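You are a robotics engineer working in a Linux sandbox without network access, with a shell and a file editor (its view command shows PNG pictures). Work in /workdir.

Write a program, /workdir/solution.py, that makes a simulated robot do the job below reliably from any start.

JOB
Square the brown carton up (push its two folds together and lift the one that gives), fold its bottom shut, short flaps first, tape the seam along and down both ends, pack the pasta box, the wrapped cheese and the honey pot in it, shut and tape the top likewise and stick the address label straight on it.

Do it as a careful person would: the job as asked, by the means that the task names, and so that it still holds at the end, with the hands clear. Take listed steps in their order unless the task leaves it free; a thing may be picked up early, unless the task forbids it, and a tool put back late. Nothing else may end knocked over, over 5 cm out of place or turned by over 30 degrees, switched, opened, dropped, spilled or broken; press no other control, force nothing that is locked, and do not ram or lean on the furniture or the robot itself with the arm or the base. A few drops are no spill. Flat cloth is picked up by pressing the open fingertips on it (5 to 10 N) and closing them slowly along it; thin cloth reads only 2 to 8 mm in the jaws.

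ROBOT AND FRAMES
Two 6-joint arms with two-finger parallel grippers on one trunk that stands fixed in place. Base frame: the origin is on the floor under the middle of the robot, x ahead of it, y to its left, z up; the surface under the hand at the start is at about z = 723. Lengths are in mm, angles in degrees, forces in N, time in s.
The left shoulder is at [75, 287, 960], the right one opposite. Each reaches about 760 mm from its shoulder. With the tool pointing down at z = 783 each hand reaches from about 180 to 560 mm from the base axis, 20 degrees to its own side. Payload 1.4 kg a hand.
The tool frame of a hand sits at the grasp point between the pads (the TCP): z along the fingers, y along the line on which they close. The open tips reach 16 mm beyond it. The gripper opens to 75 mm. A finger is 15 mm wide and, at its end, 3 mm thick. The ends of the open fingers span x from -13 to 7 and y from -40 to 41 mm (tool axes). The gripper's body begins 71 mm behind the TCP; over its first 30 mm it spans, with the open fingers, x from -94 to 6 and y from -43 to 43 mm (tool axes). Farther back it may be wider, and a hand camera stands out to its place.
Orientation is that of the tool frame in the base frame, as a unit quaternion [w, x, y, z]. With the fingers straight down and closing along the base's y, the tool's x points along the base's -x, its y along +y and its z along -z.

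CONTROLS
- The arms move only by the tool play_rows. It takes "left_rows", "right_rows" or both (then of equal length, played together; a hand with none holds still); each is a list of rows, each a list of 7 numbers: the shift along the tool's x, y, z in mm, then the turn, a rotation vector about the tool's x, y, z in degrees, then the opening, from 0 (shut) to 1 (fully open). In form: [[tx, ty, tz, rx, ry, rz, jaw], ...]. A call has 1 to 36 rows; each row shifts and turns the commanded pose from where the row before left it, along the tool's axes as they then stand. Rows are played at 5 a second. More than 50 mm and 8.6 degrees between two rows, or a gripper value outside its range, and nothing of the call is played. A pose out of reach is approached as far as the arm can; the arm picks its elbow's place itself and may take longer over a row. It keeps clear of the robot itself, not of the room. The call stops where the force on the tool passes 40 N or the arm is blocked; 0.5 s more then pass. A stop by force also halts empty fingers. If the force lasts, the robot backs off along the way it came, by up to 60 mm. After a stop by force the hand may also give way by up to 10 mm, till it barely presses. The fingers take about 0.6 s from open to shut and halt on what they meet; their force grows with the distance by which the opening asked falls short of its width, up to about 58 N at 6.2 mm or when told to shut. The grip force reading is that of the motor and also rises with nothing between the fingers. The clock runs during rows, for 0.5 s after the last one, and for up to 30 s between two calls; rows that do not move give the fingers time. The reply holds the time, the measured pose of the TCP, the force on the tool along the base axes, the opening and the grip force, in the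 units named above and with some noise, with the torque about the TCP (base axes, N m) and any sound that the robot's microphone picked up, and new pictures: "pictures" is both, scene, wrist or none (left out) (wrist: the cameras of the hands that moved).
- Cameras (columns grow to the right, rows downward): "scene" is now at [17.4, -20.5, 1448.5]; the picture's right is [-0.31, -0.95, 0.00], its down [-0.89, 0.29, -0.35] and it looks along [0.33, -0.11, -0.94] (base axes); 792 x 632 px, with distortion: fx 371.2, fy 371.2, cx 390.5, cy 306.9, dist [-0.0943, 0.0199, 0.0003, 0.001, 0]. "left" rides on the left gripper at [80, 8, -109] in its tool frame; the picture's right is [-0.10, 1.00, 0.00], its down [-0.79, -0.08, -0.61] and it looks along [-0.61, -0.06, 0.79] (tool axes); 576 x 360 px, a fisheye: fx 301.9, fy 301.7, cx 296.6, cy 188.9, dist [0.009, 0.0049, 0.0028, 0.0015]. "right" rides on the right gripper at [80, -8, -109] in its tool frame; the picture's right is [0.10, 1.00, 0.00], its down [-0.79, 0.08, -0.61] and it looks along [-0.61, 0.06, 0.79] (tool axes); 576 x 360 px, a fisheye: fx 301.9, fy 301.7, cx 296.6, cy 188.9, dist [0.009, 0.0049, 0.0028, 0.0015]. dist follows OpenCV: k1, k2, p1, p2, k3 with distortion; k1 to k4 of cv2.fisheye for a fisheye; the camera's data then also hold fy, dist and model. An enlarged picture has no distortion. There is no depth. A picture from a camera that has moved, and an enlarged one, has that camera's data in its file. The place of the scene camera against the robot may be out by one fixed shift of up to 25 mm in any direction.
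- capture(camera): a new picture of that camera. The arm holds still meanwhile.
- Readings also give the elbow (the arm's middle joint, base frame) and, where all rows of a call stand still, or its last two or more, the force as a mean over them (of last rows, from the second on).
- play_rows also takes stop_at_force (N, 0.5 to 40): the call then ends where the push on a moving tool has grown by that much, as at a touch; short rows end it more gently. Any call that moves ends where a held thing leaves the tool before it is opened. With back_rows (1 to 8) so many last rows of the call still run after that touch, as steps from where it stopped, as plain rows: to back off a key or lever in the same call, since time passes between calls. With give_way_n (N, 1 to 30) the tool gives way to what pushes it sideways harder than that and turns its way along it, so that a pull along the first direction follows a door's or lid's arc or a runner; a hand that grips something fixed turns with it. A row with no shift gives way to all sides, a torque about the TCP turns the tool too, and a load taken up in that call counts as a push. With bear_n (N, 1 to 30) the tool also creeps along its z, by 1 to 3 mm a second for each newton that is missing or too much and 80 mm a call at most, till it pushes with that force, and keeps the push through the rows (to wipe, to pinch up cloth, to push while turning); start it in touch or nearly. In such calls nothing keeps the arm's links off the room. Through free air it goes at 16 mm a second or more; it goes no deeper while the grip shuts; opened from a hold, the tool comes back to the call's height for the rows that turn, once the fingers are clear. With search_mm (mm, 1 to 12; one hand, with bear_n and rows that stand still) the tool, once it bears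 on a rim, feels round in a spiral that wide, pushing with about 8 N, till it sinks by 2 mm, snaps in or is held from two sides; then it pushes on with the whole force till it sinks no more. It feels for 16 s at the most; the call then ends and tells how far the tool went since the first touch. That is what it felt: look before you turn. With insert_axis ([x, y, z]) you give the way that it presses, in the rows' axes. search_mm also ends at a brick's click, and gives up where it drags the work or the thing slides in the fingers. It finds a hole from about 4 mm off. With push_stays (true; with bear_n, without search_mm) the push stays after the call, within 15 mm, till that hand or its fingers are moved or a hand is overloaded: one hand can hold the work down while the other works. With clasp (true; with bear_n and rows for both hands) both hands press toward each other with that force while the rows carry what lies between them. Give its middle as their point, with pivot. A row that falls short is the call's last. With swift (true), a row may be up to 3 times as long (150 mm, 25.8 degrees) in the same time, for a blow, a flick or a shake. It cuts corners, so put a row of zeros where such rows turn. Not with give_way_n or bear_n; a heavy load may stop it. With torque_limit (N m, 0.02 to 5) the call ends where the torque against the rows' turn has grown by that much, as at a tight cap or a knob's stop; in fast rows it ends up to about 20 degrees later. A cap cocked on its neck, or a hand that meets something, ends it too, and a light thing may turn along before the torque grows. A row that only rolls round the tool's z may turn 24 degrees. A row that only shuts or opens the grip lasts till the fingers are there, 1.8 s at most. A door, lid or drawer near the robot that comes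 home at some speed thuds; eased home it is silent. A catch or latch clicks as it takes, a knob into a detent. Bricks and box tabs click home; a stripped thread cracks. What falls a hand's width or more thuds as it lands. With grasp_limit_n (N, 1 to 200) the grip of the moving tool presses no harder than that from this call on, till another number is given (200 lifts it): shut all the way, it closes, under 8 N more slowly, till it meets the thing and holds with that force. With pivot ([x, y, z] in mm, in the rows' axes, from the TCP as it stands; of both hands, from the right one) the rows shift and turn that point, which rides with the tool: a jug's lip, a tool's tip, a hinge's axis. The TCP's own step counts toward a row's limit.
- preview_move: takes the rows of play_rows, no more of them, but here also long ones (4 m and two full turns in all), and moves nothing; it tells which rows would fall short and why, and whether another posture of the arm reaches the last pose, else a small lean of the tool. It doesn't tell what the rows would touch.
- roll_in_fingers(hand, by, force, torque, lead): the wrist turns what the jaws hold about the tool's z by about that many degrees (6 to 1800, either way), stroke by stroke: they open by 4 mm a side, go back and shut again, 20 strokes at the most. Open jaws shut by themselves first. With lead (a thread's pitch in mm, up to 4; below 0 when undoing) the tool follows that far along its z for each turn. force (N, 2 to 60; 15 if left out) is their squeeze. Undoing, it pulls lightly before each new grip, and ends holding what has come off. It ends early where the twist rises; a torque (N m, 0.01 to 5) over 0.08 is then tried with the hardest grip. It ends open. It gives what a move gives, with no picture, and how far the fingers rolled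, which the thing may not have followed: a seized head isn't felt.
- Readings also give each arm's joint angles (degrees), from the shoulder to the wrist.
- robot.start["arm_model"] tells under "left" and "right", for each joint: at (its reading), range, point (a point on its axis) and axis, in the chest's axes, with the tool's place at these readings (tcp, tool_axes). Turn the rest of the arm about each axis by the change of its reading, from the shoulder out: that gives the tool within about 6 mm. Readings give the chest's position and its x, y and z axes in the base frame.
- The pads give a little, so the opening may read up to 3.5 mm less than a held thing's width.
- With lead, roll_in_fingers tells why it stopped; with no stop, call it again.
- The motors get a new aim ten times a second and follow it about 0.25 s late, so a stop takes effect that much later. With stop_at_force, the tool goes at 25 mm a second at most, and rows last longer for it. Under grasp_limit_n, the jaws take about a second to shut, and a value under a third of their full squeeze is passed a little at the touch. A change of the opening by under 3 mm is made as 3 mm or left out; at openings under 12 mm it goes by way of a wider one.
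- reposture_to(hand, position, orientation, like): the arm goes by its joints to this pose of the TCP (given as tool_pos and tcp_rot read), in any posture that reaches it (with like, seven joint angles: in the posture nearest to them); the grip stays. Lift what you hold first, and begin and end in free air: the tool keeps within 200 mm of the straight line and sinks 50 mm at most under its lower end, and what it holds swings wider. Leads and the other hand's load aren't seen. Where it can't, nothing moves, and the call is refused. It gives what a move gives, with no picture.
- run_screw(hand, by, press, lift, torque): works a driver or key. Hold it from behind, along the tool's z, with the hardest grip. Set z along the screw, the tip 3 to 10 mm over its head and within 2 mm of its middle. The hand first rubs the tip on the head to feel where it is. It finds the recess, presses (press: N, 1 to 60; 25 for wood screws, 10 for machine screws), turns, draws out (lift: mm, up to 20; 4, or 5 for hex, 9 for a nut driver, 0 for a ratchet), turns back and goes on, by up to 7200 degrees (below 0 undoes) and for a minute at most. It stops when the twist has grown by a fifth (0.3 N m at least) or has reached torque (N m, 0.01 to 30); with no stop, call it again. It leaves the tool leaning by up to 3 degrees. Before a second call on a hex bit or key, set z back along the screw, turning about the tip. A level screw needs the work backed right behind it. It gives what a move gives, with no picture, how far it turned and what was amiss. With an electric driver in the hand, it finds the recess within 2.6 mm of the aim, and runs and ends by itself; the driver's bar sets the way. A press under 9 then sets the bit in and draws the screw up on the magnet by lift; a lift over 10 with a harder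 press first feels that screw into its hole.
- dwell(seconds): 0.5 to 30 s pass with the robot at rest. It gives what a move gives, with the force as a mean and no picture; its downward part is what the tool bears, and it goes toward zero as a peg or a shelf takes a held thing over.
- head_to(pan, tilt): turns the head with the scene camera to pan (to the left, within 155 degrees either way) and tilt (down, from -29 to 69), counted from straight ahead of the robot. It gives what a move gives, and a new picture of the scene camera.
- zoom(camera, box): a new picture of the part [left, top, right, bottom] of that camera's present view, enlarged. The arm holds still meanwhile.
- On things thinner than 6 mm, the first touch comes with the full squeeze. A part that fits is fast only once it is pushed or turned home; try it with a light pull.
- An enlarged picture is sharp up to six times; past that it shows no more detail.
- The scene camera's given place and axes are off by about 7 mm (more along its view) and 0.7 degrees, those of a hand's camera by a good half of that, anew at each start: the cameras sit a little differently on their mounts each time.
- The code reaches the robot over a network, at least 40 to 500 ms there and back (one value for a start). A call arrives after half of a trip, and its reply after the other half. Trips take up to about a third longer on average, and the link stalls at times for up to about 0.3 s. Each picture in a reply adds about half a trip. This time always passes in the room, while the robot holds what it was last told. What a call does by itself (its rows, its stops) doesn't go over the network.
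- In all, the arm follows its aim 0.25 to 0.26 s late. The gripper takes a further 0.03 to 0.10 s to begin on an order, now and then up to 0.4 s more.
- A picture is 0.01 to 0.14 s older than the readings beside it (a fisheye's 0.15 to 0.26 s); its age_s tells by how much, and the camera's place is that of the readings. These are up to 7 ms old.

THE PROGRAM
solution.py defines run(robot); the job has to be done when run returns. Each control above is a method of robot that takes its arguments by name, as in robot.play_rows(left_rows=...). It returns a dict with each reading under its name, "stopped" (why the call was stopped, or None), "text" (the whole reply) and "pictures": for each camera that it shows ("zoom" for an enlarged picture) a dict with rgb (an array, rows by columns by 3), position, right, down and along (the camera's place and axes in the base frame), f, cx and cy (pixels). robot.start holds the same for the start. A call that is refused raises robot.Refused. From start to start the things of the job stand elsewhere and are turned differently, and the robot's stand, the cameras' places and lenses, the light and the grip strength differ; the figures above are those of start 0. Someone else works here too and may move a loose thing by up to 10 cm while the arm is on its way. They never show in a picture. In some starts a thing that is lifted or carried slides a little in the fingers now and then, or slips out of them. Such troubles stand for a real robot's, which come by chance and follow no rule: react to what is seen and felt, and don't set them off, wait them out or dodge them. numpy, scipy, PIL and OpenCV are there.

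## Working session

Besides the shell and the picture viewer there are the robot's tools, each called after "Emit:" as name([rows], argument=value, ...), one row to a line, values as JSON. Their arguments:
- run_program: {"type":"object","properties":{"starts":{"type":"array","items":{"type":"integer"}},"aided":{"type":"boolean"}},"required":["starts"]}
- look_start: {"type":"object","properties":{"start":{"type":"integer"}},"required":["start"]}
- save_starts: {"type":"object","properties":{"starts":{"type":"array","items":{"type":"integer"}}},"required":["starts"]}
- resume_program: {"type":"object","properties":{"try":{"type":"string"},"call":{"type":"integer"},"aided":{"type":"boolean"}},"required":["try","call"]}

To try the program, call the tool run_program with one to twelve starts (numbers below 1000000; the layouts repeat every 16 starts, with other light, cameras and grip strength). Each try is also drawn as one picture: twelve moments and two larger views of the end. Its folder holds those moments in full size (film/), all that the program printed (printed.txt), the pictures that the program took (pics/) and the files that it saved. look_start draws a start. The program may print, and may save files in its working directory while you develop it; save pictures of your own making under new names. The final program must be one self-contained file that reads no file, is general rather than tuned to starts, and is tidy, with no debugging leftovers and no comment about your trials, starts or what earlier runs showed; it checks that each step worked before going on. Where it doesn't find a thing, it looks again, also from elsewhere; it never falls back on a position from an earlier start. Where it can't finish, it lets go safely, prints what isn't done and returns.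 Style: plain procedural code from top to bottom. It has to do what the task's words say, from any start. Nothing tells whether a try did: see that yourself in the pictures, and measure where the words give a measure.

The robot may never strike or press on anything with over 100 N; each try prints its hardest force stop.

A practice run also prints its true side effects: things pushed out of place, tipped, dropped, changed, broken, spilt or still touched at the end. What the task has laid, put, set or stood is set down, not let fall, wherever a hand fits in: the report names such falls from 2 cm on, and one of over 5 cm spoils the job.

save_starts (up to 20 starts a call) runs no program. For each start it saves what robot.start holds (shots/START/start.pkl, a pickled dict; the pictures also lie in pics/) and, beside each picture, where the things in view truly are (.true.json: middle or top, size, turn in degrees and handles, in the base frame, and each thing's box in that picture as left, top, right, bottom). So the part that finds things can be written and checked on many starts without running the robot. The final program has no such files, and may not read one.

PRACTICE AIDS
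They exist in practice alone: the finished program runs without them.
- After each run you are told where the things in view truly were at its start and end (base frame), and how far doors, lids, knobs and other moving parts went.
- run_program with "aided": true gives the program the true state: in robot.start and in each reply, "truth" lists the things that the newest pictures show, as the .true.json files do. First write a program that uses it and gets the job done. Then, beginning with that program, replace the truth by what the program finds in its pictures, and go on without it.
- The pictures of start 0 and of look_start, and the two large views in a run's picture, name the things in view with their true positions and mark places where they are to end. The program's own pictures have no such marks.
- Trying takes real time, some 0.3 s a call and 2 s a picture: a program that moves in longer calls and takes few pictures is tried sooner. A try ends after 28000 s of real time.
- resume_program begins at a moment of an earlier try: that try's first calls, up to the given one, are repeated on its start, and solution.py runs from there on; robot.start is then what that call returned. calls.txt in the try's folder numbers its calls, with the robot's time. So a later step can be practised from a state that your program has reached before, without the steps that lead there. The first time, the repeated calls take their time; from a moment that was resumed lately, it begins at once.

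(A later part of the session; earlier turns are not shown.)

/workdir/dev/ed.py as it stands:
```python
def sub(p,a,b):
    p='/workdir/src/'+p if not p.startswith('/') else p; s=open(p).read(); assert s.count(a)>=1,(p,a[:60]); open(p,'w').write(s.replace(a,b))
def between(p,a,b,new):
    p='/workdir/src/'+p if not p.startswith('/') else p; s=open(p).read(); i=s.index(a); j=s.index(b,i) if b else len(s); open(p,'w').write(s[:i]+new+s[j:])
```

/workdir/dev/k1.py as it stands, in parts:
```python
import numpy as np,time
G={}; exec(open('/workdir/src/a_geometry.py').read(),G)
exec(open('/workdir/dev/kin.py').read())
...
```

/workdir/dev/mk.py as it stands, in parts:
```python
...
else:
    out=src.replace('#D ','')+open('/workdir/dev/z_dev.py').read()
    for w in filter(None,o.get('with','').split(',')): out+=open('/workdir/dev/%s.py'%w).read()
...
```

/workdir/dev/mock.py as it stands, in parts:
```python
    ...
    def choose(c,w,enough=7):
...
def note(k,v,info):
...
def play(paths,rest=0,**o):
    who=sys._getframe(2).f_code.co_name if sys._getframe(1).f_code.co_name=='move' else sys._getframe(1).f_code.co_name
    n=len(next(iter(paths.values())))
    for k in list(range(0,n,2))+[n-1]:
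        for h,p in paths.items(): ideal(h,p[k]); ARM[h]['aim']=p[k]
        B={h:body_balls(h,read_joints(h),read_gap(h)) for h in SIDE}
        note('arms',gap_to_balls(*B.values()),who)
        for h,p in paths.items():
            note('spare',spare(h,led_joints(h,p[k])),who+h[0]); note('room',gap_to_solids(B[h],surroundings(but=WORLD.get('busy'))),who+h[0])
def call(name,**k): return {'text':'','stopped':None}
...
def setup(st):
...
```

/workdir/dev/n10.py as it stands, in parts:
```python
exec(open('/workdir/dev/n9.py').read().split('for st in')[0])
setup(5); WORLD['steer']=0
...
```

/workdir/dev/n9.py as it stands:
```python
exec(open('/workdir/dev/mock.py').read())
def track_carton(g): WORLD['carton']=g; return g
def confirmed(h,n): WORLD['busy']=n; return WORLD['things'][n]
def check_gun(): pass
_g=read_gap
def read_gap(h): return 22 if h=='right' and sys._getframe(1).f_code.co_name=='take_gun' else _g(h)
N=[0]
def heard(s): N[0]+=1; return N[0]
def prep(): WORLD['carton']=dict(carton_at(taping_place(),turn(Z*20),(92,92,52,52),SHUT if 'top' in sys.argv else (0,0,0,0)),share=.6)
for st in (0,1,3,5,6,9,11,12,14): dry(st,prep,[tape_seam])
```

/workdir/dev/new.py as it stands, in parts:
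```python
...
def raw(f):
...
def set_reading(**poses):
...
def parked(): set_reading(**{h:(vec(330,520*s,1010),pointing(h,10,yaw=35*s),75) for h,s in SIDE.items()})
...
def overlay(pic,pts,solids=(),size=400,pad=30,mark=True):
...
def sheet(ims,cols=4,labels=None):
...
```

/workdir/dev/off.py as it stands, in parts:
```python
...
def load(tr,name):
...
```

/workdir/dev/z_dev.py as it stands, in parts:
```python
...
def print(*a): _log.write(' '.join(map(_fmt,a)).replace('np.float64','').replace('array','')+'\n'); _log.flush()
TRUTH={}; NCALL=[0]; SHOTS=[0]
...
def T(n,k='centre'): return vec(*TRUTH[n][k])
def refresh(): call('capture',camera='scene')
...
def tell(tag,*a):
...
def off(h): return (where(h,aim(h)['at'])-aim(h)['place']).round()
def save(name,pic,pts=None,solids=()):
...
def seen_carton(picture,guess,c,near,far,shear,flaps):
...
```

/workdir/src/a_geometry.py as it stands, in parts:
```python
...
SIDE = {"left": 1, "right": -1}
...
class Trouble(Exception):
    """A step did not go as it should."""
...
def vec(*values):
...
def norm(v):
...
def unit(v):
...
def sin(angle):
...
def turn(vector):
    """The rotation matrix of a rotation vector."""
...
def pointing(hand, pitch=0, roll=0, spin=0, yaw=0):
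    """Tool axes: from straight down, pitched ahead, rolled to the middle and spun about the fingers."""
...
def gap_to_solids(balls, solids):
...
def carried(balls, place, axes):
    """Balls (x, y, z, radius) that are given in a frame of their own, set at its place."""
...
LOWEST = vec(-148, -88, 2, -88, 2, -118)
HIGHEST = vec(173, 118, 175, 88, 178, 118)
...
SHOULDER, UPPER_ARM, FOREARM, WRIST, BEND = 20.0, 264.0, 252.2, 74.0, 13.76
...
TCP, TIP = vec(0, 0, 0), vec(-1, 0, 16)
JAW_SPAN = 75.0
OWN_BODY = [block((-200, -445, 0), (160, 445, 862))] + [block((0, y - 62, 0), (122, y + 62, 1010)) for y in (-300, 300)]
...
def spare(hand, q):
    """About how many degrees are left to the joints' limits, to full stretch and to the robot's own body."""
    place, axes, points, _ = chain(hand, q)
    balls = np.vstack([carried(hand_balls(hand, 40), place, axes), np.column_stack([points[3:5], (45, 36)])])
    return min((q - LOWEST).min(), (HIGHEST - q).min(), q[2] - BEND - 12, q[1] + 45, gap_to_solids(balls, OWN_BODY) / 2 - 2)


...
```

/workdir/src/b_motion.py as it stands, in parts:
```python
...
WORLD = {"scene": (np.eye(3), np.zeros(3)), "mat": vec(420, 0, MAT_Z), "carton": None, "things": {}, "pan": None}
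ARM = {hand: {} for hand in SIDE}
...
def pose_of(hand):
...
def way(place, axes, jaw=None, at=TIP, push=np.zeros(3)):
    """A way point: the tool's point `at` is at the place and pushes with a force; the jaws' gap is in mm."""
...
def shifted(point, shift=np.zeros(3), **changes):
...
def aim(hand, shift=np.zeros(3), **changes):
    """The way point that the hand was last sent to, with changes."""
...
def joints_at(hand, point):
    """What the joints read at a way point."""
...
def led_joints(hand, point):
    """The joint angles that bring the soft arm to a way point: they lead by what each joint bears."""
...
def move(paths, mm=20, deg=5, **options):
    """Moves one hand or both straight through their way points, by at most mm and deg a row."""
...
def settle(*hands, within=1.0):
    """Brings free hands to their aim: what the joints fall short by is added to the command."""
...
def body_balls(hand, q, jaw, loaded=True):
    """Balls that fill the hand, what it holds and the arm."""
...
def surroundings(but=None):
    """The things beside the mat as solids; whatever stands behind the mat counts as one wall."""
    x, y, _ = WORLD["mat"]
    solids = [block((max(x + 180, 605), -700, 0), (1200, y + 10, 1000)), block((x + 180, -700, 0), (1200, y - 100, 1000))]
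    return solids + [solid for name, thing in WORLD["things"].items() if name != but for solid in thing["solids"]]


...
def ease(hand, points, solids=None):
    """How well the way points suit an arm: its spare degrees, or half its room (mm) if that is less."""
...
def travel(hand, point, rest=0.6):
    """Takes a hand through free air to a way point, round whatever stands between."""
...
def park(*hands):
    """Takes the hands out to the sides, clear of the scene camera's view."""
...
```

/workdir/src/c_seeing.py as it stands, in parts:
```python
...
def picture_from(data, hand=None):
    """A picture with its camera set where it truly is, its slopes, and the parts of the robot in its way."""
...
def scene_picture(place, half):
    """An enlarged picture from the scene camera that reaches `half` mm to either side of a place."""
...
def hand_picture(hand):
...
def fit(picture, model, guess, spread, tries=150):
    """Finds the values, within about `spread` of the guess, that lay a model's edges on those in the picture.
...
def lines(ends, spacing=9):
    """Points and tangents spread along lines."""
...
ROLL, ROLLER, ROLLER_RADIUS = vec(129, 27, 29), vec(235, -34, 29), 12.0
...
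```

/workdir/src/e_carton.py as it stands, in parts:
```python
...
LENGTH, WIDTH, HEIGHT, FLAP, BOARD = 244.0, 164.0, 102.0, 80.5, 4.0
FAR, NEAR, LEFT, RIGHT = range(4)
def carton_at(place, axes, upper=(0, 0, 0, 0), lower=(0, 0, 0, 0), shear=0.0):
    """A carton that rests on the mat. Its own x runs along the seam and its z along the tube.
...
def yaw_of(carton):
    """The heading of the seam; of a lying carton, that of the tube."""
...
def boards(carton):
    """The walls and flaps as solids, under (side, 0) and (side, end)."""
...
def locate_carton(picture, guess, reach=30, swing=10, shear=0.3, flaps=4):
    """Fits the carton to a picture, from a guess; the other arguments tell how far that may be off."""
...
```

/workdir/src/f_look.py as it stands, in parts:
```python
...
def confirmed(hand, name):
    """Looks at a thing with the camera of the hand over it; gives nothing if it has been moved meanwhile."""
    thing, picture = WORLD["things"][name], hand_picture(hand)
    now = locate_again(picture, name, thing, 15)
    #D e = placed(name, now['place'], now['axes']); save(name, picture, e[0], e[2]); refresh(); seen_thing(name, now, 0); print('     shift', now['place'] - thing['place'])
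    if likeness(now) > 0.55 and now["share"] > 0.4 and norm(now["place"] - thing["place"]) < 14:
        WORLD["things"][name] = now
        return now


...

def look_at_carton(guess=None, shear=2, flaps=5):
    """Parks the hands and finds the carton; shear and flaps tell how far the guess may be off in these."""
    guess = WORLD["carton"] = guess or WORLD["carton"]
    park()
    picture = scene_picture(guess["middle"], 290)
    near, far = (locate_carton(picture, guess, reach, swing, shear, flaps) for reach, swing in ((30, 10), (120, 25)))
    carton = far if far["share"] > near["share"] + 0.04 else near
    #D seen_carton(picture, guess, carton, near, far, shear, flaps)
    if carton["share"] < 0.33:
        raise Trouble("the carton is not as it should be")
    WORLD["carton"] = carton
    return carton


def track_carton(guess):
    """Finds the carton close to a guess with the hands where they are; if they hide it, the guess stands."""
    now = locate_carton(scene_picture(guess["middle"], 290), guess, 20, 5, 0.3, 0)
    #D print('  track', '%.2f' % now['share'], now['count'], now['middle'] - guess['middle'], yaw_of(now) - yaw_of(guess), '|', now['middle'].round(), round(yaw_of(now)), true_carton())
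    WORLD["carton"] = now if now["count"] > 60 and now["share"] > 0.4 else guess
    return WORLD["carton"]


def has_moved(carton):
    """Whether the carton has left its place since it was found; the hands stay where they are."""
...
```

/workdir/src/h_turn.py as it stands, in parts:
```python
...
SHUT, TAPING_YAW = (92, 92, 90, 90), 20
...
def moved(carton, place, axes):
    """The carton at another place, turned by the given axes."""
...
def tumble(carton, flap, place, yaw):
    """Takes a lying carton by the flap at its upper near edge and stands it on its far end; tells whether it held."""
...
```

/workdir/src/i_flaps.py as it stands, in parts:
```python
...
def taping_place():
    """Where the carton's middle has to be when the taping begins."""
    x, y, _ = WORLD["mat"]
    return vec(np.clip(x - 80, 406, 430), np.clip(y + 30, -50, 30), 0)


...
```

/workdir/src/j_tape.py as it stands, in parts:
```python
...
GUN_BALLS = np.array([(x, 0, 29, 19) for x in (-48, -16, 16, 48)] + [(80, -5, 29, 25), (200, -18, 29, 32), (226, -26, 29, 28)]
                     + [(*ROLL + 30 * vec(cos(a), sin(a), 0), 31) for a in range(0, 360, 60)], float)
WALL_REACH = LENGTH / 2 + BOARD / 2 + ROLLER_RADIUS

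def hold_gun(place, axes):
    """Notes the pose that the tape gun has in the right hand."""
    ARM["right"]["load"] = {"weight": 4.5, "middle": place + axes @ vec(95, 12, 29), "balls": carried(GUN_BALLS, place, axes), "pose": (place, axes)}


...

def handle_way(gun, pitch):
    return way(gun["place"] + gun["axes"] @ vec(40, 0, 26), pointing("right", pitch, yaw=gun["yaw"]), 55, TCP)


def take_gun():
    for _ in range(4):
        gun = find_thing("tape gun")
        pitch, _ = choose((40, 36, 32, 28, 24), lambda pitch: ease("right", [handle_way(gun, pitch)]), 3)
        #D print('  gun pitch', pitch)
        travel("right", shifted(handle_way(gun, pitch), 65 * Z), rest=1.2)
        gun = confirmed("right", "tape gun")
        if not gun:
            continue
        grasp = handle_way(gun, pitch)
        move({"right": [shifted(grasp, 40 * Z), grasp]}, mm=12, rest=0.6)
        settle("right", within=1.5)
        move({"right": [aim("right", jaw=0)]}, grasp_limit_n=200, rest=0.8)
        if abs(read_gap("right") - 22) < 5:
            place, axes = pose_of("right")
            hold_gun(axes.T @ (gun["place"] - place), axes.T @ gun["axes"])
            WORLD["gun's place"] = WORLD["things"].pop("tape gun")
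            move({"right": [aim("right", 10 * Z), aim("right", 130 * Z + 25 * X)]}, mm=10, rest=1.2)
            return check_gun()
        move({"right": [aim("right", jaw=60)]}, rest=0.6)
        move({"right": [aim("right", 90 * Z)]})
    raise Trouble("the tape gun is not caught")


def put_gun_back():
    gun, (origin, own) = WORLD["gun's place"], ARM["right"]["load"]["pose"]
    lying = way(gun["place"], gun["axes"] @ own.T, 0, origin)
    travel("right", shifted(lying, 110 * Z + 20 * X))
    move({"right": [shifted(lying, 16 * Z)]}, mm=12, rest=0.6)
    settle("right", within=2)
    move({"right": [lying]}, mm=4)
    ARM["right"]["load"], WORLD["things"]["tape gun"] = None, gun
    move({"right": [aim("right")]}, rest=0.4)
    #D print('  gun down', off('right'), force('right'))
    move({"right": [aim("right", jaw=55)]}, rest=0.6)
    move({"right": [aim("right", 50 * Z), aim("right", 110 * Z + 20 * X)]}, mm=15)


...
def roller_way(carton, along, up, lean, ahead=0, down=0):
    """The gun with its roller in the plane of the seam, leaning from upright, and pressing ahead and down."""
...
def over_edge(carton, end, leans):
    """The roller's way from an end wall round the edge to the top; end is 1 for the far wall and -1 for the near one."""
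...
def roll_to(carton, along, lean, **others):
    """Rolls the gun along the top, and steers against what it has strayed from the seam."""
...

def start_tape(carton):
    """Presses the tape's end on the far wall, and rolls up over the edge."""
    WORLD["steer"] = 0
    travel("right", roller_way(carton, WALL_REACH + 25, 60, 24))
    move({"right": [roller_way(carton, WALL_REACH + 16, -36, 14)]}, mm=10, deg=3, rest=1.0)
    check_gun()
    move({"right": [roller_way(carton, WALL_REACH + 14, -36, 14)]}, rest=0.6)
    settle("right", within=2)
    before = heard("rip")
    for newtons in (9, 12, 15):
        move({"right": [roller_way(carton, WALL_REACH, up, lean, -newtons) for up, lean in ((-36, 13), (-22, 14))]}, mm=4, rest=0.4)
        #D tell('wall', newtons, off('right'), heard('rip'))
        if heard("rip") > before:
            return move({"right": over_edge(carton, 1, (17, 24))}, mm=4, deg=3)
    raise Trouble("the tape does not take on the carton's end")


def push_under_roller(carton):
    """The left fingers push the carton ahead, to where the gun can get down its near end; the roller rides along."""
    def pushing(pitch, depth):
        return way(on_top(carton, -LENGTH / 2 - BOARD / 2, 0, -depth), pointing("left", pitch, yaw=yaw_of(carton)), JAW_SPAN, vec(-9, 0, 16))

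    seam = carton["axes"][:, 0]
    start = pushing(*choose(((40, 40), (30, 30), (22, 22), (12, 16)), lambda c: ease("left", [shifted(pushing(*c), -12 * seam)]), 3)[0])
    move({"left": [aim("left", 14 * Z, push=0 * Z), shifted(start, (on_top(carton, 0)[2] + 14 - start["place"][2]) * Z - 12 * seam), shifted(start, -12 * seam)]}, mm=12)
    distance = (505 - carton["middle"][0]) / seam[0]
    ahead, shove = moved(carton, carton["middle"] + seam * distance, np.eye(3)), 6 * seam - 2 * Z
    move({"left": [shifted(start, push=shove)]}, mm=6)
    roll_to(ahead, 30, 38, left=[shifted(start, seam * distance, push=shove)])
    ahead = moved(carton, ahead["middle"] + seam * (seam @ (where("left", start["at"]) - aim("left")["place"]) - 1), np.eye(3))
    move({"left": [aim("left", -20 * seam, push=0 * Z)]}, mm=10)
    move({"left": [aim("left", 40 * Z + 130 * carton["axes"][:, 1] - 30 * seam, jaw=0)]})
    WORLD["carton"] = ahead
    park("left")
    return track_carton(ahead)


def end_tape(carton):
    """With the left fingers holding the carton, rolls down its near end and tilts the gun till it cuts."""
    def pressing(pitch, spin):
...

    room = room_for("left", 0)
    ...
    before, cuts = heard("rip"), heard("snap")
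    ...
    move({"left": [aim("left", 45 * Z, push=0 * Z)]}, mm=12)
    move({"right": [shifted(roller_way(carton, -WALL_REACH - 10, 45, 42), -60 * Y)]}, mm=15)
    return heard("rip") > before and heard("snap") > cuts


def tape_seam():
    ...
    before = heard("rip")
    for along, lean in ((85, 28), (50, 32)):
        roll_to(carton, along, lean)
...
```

```bash
cd /workdir && cat > dev/n11.py <<'EOF'
exec(open('/workdir/dev/new.py').read())
m=pickle.load(open('/workdir/runs/077_start9/mark_gun.pkl','rb'))
for h in SIDE: ARM[h].update(m['ARM'][h])
WORLD['scene']=m['WORLD']['scene']; ims=[]
def handle(p):
    xe,y,z0,z1=p
    return lines([((xe,-y+4,z0),(xe,y-4,z0))]+[((xe,s*y,z0+4),(xe,s*y,z1-4)) for s in(-1,1)]+[((xe+4,s*y,z1-1),(25,s*y,z1-1)) for s in(-1,1)],2.5)
for f in (220,233):
    d=raw(f'/workdir/runs/077_start9/pics/{f}_right.png'); A=np.column_stack([d['right'],d['down'],d['along']])
    M=np.column_stack([(0.10,1,0),(-0.79,0.08,-0.61),(-0.61,0.06,0.79)]); U,_,Vt=np.linalg.svd(M); M=U@Vt; R=A@M.T; p=vec(*d['position'])-R@vec(80,-8,-109)
    parked(); set_reading(right=(p,R,22)); pic=picture_from(d,'right'); place,axes=pose_of('right')
    o,own=ARM['right']['load']['pose']; o=o+own@vec(7,0,0)
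    def model(v):
        P,Tn=handle(v); return place+(o+P@own.T)@axes.T,Tn@own.T@axes.T,[]
    r=fit(pic,model,vec(-60,10,15,43),vec(6,2,4,4)); print(r['values'],r['share'],r['count'])
    ims.append(overlay(pic,model(r['values'])[0],size=450))
sheet(ims,2)
EOF
python3 dev/n11.py
```

```text
[-64.7   9.9  17.3  46.1] 0.7165732002744456 74
[-64.5   9.6  17.3  46.4] 0.6109424994668717 74
```

View /workdir/pics/m.png

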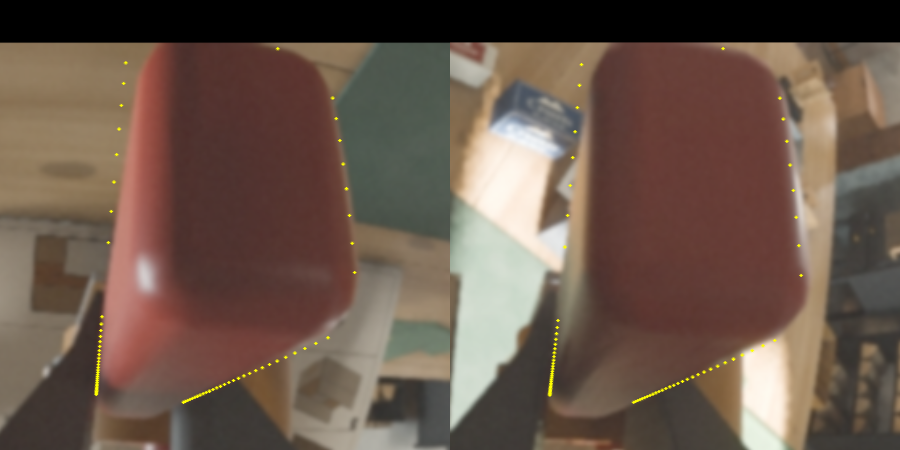

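```bash
cd /workdir && python3 - <<'EOF'
exec(open('/workdir/dev/ed.py').read())
between('j_tape.py','def hold_gun','def handle_way','''HANDLE_EDGES = lines([((-62, y, 20), (-62, y, 41)) for y in (-9.5, 9.5)] + [((-58, y, 45), (25, y, 45)) for y in (-9.5, 9.5)], 2.5)


def hold_gun(place, axes):
    """Notes the pose that the tape gun has in the right hand."""
    ARM["right"]["load"] = {"weight": 4.5, "middle": place + axes @ vec(95, 12, 29), "balls": carried(GUN_BALLS, place, axes), "pose": (place, axes)}


def handle_seat(spread):
    """How far the gun's handle is shifted and tilted from where it was grasped, as the hand's own camera sees it."""
    picture, (place, axes), (origin, own) = hand_picture("right"), pose_of("right"), WORLD["grasp"]["pose"]

    def model(values):
        tilted = turn(Y * values[3])
        return place + (values[:3] + (origin + HANDLE_EDGES[0] @ own.T) @ tilted.T) @ axes.T, HANDLE_EDGES[1] @ (axes @ tilted @ own).T, []

    result = fit(picture, model, WORLD["grasp"]["seat"], spread)
    #D save('inhand', picture, model(result['values'])[0]); print('  inhand', result['values'], '%.2f' % result['share'], result['count'], read_gap('right'), true_grasp())
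    return result["values"] if result["share"] > 0.45 else WORLD["grasp"]["seat"]


def check_gun():
    """Allows for what the gun has slid in the fingers."""
    if read_gap("right") < 12:
        raise Trouble("the tape gun has slipped out of the fingers")
    slid, (origin, own) = handle_seat(vec(5, 0.2, 5, 4)) - WORLD["grasp"]["seat"], WORLD["grasp"]["pose"]
    if norm(slid) > 3:
        hold_gun(slid[:3] + turn(Y * slid[3]) @ origin, turn(Y * slid[3]) @ own)


def over_gun(point, up):
    """A way point above the gun's place; close to the robot it lies a little ahead, too."""
    return shifted(point, up * Z + X * np.clip(340 - WORLD["gun's place"]["place"][0], 0, 25))


''')
sub('j_tape.py','''            WORLD["gun's place"] = WORLD["things"].pop("tape gun")
            move({"right": [aim("right", 10 * Z), aim("right", 130 * Z + 25 * X)]}, mm=10, rest=1.2)''','''            WORLD["gun's place"] = WORLD["things"].pop("tape gun")
            WORLD["grasp"] = {"pose": ARM["right"]["load"]["pose"], "seat": np.zeros(4)}
            WORLD["grasp"]["seat"] = handle_seat(vec(4, 2, 4, 1))
            move({"right": [aim("right", 10 * Z), over_gun(aim("right"), 130)]}, mm=10, rest=1.2)''')
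sub('j_tape.py','shifted(lying, 110 * Z + 20 * X)','over_gun(lying, 110)')
sub('j_tape.py','aim("right", 110 * Z + 20 * X)','over_gun(aim("right"), 110)')
between('j_tape.py','def start_tape','def push_under_roller','''def start_tape(carton):
    """Presses the tape's end on the far wall, with the gun as upright as the arm reaches, and rolls up over the edge."""
    def upright(out, up, newtons=0):
        lean = choose(range(14, 41, 2), lambda lean: ease("right", [roller_way(carton, WALL_REACH + out, up, lean, -newtons)]), 1)[0]
        return roller_way(carton, WALL_REACH + out, up, lean, -newtons), lean

    WORLD["steer"], hold = 0, aim("left")
    travel("right", upright(14, 30)[0])
    check_gun()
    move({"right": [upright(14, 0)[0], upright(11, -24)[0]]}, mm=8, deg=3, rest=0.6)
    settle("right", within=2)
    before = heard("rip")
    for newtons in (9, 12, 15):
        braced = {**hold, "push": hold["push"] + 0.7 * newtons * carton["axes"][:, 0]}
        move({"left": [braced] * 2, "right": [upright(0, up, newtons)[0] for up in (-24, -12)]}, mm=4, deg=3, rest=0.4)
        #D tell('wall', newtons, upright(0, -12)[1], off('right'), heard('rip'))
        if heard("rip") > before:
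            lean = upright(0, ROLLER_RADIUS)[1]
            return move({"left": [hold] * 4, "right": over_edge(carton, 1, (lean, max(lean, 24)))}, mm=4, deg=3)
    raise Trouble("the tape does not take on the carton's end")


''')
sub('j_tape.py','roll_to(ahead, 30, 38,','roll_to(ahead, 40, 30,')
sub('j_tape.py','((85, 28), (50, 32))','((85, 28), (55, 28))')
sub('j_tape.py','(505 - carton["middle"][0])','(510 - carton["middle"][0])')
sub('i_flaps.py','np.clip(y + 30, -50, 30)','np.clip(y + 42, -50, 30)')
sub('f_look.py','''        WORLD["things"][name] = now
        return now''','''        sideways = picture["axes"][:, 0] * (1, 1, 0)
        return {**thing, "place": thing["place"] + sideways * (sideways @ (now["place"] - thing["place"]))}''')
sub('f_look.py','''gives nothing if it has been moved meanwhile."""''','''gives nothing if it has been moved meanwhile.

    That camera judges best where the thing lies to its right or left, so only this is taken over.
    """''')
open('/workdir/dev/z_dev.py','a').write('''def true_grasp():
    if 'red tape gun' not in TRUTH: return ''
    refresh(); e=TRUTH['red tape gun']; p,R=pose_of('right'); a,b=vec(*e['handles'][0]),vec(*e['centre'])
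    return 'true',R.T@(a-p),R.T@(b-a)
''')
EOF
cat > src/k_flip.py <<'EOF'
# ---------------------------------------------------------------- turning the carton over

def fork_ways(grip, yaw, pitch, squeeze=0, out=0):
    """Both open hands on the carton's long walls, each with the tip of its outer finger; grip lies between these tips."""
    ways = {}
    for hand, s in SIDE.items():
        outward, axes = s * turn(Z * yaw) @ Y, turn(Z * yaw) @ turn(-Y * pitch) @ pointing(hand, 0, 30)
        ways[hand] = way(grip + outward * ((WIDTH + BOARD) / 2 + out), axes, JAW_SPAN, vec(0, s * JAW_SPAN / 2, 16), -squeeze * outward)
    return ways


def move_forks(*steps, **options):
    move({hand: [fork_ways(*step)[hand] for step in steps] for hand in SIDE}, **options)


def stand_on_end(carton):
    """Lifts the carton by its near end, so that it swings down between the fingertips, and sets it on its far end."""
    yaw, seam = yaw_of(carton), carton["axes"][:, 0]
    grip = carton["middle"] - 95 * seam
    end = moved(carton, vec(520, np.clip(grip[1], -20, 40)), turn(Y * 90) @ turn(-Z * yaw))
    down = end["middle"] + 95 * Z
    for hand, point in fork_ways(grip - 70 * seam + 70 * Z, yaw, 45, 0, 45).items():
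        travel(hand, point, rest=0)
    if has_moved(carton):
        return end
    move_forks((grip - 40 * seam, yaw, 62, 0, 22), (grip, yaw, 62, 0, 22), (grip, yaw, 62, 0, 8), mm=14, rest=0.6)
    settle(*SIDE, within=2)
    move_forks((grip, yaw, 62, 14), mm=6, rest=0.4)
    #D tell('fork', off('left'), off('right'))
    high = vec(*(grip - 10 * seam)[:2], down[2] + 52)
    move_forks((high, yaw, 38, 14), (down + 52 * Z, 0, 15, 14), mm=10, deg=3, rest=0.6)
    #D tell('air', off('left'), off('right'))
    move_forks((down, 0, 15, 14), mm=6, rest=0.4)
    #D tell('down', off('left'), off('right'))
    move_forks((down, 0, 15), (down, 0, 15, 0, 20), mm=6)
    move_forks((down + vec(-15, 0, 55), 0, 20, 0, 25), (down + vec(-80, 0, 75), 0, 25, 0, 110))
    return end


def turn_over():
    """Turns the carton from its open flaps onto its taped bottom, by way of its far end."""
    upright = carton_at(taping_place(), turn(Z * TAPING_YAW), lower=SHUT)
    for _ in range(5):
        carton = WORLD["carton"]
        if carton["axes"][2, 2] > 0.7:
            look_at_carton(stand_on_end(carton), flaps=1, or_else=[carton])
        elif tumble(carton, (NEAR, -1), taping_place(), TAPING_YAW):
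            if look_at_carton(upright, or_else=[carton])["lower"][0]:
                return
        else:
            look_at_carton(flaps=1)
    raise Trouble("the carton does not turn over")
EOF
python3 - <<'EOF'
exec(open('/workdir/dev/ed.py').read())
between('f_look.py','def look_at_carton','def track_carton','''def look_at_carton(guess=None, shear=2, flaps=5, or_else=()):
    """Parks the hands and finds the carton; shear and flaps tell how far the guess may be off in these."""
    guess = WORLD["carton"] = guess or WORLD["carton"]
    park()
    picture = scene_picture(guess["middle"], 290)
    near = locate_carton(picture, guess, 30, 10, shear, flaps)
    far = max((locate_carton(picture, one, 120, 25, shear, flaps) for one in (guess, *or_else)), key=lambda carton: carton["share"])
    carton = far if far["share"] > near["share"] + 0.04 else near
    #D seen_carton(picture, guess, carton, near, far, shear, flaps)
    if carton["share"] < 0.33:
        raise Trouble("the carton is not as it should be")
    WORLD["carton"] = carton
    return carton


''')
sub('/workdir/dev/n9.py','def check_gun(): pass','def handle_seat(s): return np.zeros(4)\ndef check_gun(): pass')
sub('/workdir/dev/n9.py','[tape_seam])',"[tape_seam]+([] if 'top' in sys.argv else [turn_over]))")
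EOF
python3 dev/n9.py; python3 dev/n9.py top
```

```text
0 tape_seam:spare -11 end_taper; tape_seam:room -4 take_gunr; turn_over:spare -12 move_forksl;
1 tape_seam:spare 2 travell; tape_seam:room -1 travelr; tape_seam:box 5 ; turn_over:spare -12 move_forksl;
3 turn_over:spare -12 move_forksr;
5 tape_seam:room -2 travelr; turn_over:spare -12 move_forksr;
6 tape_seam:room -4 take_gunr; turn_over:spare -12 move_forksr;
9 tape_seam:room 1 put_gun_backr; turn_over:spare -12 move_forksr;
11 tape_seam:spare -164 travelr; tape_seam:room -6 start_taper; tape_seam:box -48 ; turn_over:spare -12 move_forksr;
12 turn_over:spare -12 move_forksr;
14 tape_seam:room -4 take_gunr; turn_over:spare -12 move_forksr;
0 tape_seam:spare -4 put_gun_backr; tape_seam:room -4 take_gunr;
1 tape_seam:spare 2 end_taper; tape_seam:room -1 travelr;
3 tape_seam:spare 2 start_taper;
5 tape_seam:spare 4 travelr; tape_seam:room -2 travelr;
6 tape_seam:spare 4 travelr; tape_seam:room -4 take_gunr;
9 tape_seam:spare 2 start_taper; tape_seam:room 1 put_gun_backr;
11 tape_seam:spare 2 travelr; tape_seam:room -17 start_taper; tape_seam:box -48 ;
12 tape_seam:spare 3 end_taper;
14 tape_seam:spare 4 travelr; tape_seam:room -4 take_gunr;
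```

```bash
cd /workdir && python3 - <<'EOF'
exec(open('/workdir/dev/ed.py').read())
sub('/workdir/dev/mock.py',"note('spare',spare(h,led_joints(h,p[k])),who+h[0]);","note('spare',spare(h,led_joints(h,p[k])),who+h[0]+(' %s %s'%(p[k]['place'].round(),led_joints(h,p[k]).round()) if 'd' in sys.argv else ''));")
sub('/workdir/dev/n9.py','for st in (0,1,3,5,6,9,11,12,14):','for st in [int(a) for a in sys.argv[1:] if a.isdigit()] or (0,1,3,5,6,9,11,12,14):')
EOF
python3 dev/n9.py d 0 5 9 11 | cut -c1-400; python3 - <<'EOF'
exec(open('/workdir/dev/mock.py').read()); setup(5)
for y,yaw in ((-20,20),(55,20),(40,0),(-20,0)):
  for z in (854,925,995):
    print(y,yaw,z,[[p for p in range(0,80,5) if min(ease(h,[fork_ways(vec(x,y,z),yaw,p,14)[h]]) for h in SIDE)>2] for x in (410,450,520)].__repr__().replace(', ',' '))
EOF
```

```text
0 tape_seam:spare -11 end_taper [ 372. -122.  952.] [ -5.   3. 104.  99.  16.  19.]; tape_seam:room -4 take_gunr; turn_over:spare -12 move_forksl [520.  64. 988.] [22. 58. 14. 78. 57. 25.];
5 tape_seam:room -2 travelr; turn_over:spare -12 move_forksr [520. -52. 977.] [24. 59. 14. 76. 58. 27.];
9 tape_seam:room 1 put_gun_backr; turn_over:spare -12 move_forksr [520. -58. 977.] [23. 59. 14. 77. 58. 26.];
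11 tape_seam:spare -164 travelr [ 132. -145. 1485.] [-161.   -7.   43.  252.  118. -115.]; tape_seam:room -6 start_taper; tape_seam:box -48 ; turn_over:spare -12 move_forksr [520. -49. 977.] [24. 59. 14. 76. 58. 27.];
-20 20 854 [[0 5 10 15 20 25 30 35 40 45 50 55 60 65 70 75] [0 5 10 15 20 25 30 35 40 45 50 55 60 65 70 75] [20 25 30 35 40 45 50 55 60 65 70 75]]
-20 20 925 [[5 10 15 20 25 30 35 40 45 50 55 60 65 70 75] [10 15 20 25 30 35 40 45 50 55 60 65 70 75] [25 30 35 40 45 50 55 60 65 70 75]]
-20 20 995 [[15 20 25 30 35 40 45 50 55 60 65 70 75] [20 25 30 35 40 45 50 55 60 65 70 75] [30 35 40 45 50 55 60 65 70 75]]
55 20 854 [[0 5 10 15 20 25 30 35 40 45 50 55 60 65 70 75] [5 10 15 20 25 30 35 40 45 50 55 60 65 70 75] [20 25 30 35 40 45 50 55 60 65 70 75]]
55 20 925 [[5 10 15 20 25 30 35 40 45 50 55 60 65 70 75] [15 20 25 30 35 40 45 50 55 60 65 70 75] [30 35 40 45 50 55 60 65 70 75]]
55 20 995 [[15 20 25 30 35 40 45 50 55 60 65 70 75] [20 25 30 35 40 45 50 55 60 65 70 75] [35 40 45 50 55 60 65 70 75]]
40 0 854 [[0 5 10 15 20 25 30 35 40 45 50 55 60 65 70 75] [0 5 10 15 20 25 30 35 40 45 50 55 60 65 70 75] [5 10 15 20 25 30 35 40 45 50 55 60 65 70 75]]
40 0 925 [[0 5 10 15 20 25 30 35 40 45 50 55 60 65 70 75] [0 5 10 15 20 25 30 35 40 45 50 55 60 65 70 75] [15 20 25 30 35 40 45 50 55 60 65 70 75]]
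40 0 995 [[0 5 10 15 20 25 30 35 40 45 50 55 60 65 70 75] [5 10 15 20 25 30 35 40 45 50 55 60 65 70 75] [20 25 30 35 40 45 50 55 60 65 70 75]]
-20 0 854 [[0 5 10 15 20 25 30 35 40 45 50 55 60 65 70 75] [0 5 10 15 20 25 30 35 40 45 50 55 60 65 70 75] [5 10 15 20 25 30 35 40 45 50 55 60 65 70 75]]
-20 0 925 [[0 5 10 15 20 25 30 35 40 45 50 55 60 65 70 75] [0 5 10 15 20 25 30 35 40 45 50 55 60 65 70 75] [10 15 20 25 30 35 40 45 50 55 60 65 70 75]]
-20 0 995 [[0 5 10 15 20 25 30 35 40 45 50 55 60 65 70 75] [5 10 15 20 25 30 35 40 45 50 55 60 65 70 75] [20 25 30 35 40 45 50 55 60 65 70 75]]
```

```bash
cd /workdir && python3 - <<'EOF'
exec(open('/workdir/dev/ed.py').read())
sub('k_flip.py','(down + 52 * Z, 0, 15, 14)','(down + 52 * Z, 0, 23, 14)')
sub('k_flip.py','vec(520, np.clip','vec(510, np.clip')
sub('k_flip.py','(down + vec(-15, 0, 55), 0, 20, 0, 25)','(down + vec(-15, 0, 55), 0, 23, 0, 25)')
sub('i_flaps.py','np.clip(y + 42, -50, 30)','np.clip(y + 42, -30, 30)')
sub('j_tape.py','[shifted(roller_way(carton, -WALL_REACH - 10, 45, 42), -60 * Y)]','[roller_way(carton, -WALL_REACH - 10, 45, 32)]')
sub('b_motion.py','(1200, y + 10, 1000)','(1200, min(y, x - 410) + 10, 1000)')
sub('a_geometry.py','''    return min((q - LOWEST).min(), (HIGHEST - q).min(), q[2] - BEND - 12, q[1] + 45, gap_to_solids(balls, OWN_BODY) / 2 - 2)''',
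'''    ahead = (points[4] - points[0]) @ unit(points[1] - points[0])
    return min((q - LOWEST).min(), (HIGHEST - q).min(), q[2] - BEND - 12, q[1] + 45, ahead / 4 - 10, gap_to_solids(balls, OWN_BODY) / 2 - 2)''')
EOF
python3 dev/n9.py d | cut -c1-300
cat > dev/n12.py <<'EOF'
exec(open('/workdir/dev/mock.py').read()); setup(5)
import itertools
C=[carton_at(vec(x,y),turn(Z*20),(0,0,-30,-30),SHUT) for x,y in ((406,-30),(430,30))]; c=C[0]
print('floor',c['middle'][2]-43)
G={'pasta box':(55,26,60),'wrapped cheese':(50,25,40),'honey pot':(26,26,63)}
def solids_of(n,s,y): a,b,h=G[n]; return [(c['middle']+c['axes']@vec(s,y,-45+h/2),c['axes'],vec(a,b,h/2))]
def pose(c,h,n,s,y,off,depth,pitch,roll,yaw):
    a,b,H=G[n]; tilt=turn(-X*SIDE[h]*roll); R=c['axes']@tilt@pointing(h,pitch,yaw=yaw)
    return way(c['middle']+c['axes']@(vec(s,y,-45+b*abs(sin(roll)))+tilt@vec(off,0,H-depth)),R,2*b+10,TCP)
def room(h,w,S):
    return min(gap_to_solids(body_balls(h,joints_at(h,shifted(w,Z*z)),w['jaw']),S) for z in (-3,30,70,110))
def best(h,n,s,y,others,**r):
    S=[b for k,b in boards(c).items() if k[1]>=0]+others; res=[]
    for v in itertools.product(*r.values()):
        w=pose(c,h,n,s,y,*v); res.append((round(room(h,w,S)),v))
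    res.sort(reverse=True); o=[]
    for g,v in res[:60]:
        e=min(ease(h,[shifted(pose(k,h,n,s,y,*v),Z*z) for z in (0,170)]) for k in C)
        if e>4: o.append((g,v,round(e)))
    print(n,s,y,o[:5])
for k in (1,-1):
    P=solids_of('pasta box',24,38*k); Q=solids_of('wrapped cheese',2,-38*k)
    best('left','pasta box',24,38*k,[],off=(-15,0),depth=(6,),pitch=(0,5,10,15),roll=(-12,-6,0,6,12),yaw=(0,))
    best('left','wrapped cheese',2,-38*k,P,off=(0,10,20),depth=(6,),pitch=(0,5,10),roll=(-16,-10,-5,0,5,10,16),yaw=(0,))
    best('right','honey pot',87,-36*k,P+Q,off=(0,),depth=(12,),pitch=(25,32,38,45),roll=(-10,0,10),yaw=(-25,-10,0,10,25))
EOF
python3 dev/n12.py
```

```text
0 tape_seam:spare -4 put_gun_backr [ 265. -437.  720.] [-32.  19. 145.  -5.  78. -30.]; tape_seam:room -4 take_gunr; turn_over:spare -5 move_forksl [340.  63. 866.] [ 58.   2. 148. -25. 128.  41.];
1 tape_seam:spare 2 travell [317. -55. 980.] [ 60.  37.  51.  86. 119.  78.]; tape_seam:room -1 travelr; tape_seam:box 5 ; turn_over:spare -5 move_forksl [340.  70. 866.] [ 58.   1. 149. -25. 128.  40.];
3 turn_over:spare -5 move_forksl [340. 114. 866.] [ 52.  -7. 158. -28. 123.  36.];
5 tape_seam:room -2 travelr; turn_over:spare -5 move_forksl [340. 120. 866.] [ 51.  -8. 159. -28. 122.  36.];
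6 tape_seam:room -4 take_gunr; turn_over:spare -5 move_forksl [340. 120. 866.] [ 51.  -8. 159. -28. 122.  36.];
9 tape_seam:room 1 put_gun_backr; turn_over:spare -5 move_forksl [340. 114. 866.] [ 52.  -7. 158. -28. 123.  36.];
11 tape_seam:room 2 travelr; turn_over:spare -5 move_forksl [340. 123. 866.] [ 50.  -9. 159. -29. 122.  35.];
12 turn_over:spare -5 move_forksl [340. 111. 866.] [ 52.  -7. 157. -28. 123.  37.];
14 tape_seam:room -4 take_gunr; turn_over:spare -5 move_forksl [340. 120. 866.] [ 51.  -8. 159. -28. 122.  36.];
floor 733.0
pasta box 24 38 [(-12, (0, 6, 15, 0, 0), 8), (-12, (-15, 6, 15, 0, 0), 10), (-12, (-15, 6, 10, 0, 0), 5), (-14, (0, 6, 15, 12, 0), 28), (-14, (0, 6, 10, 12, 0), 24)]
wrapped cheese 2 -38 [(-7, (10, 6, 10, 10, 0), 10), (-7, (0, 6, 10, 10, 0), 12), (-12, (20, 6, 5, 16, 0), 18), (-12, (20, 6, 0, 16, 0), 9), (-12, (10, 6, 5, 16, 0), 19)]
honey pot 87 -36 [(-5, (0, 12, 45, -10, 10), 38), (-5, (0, 12, 38, -10, 0), 15), (-6, (0, 12, 45, 0, -10), 39), (-6, (0, 12, 45, -10, -10), 31), (-7, (0, 12, 45, -10, 0), 36)]
pasta box 24 -38 [(12, (0, 6, 10, 12, 0), 5), (8, (0, 6, 15, 12, 0), 15), (2, (-15, 6, 10, 12, 0), 11), (-7, (-15, 6, 15, 12, 0), 17)]
wrapped cheese 2 38 [(-12, (20, 6, 5, 5, 0), 13), (-12, (20, 6, 0, 5, 0), 7), (-12, (10, 6, 5, 5, 0), 14), (-12, (10, 6, 0, 5, 0), 9), (-12, (0, 6, 5, 5, 0), 15)]
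honey pot 87 36 [(-5, (0, 12, 45, 10, -10), 31), (-5, (0, 12, 38, 10, 0), 21), (-6, (0, 12, 45, 10, 10), 42), (-6, (0, 12, 45, 0, 10), 33), (-7, (0, 12, 45, 10, 0), 38)]
```

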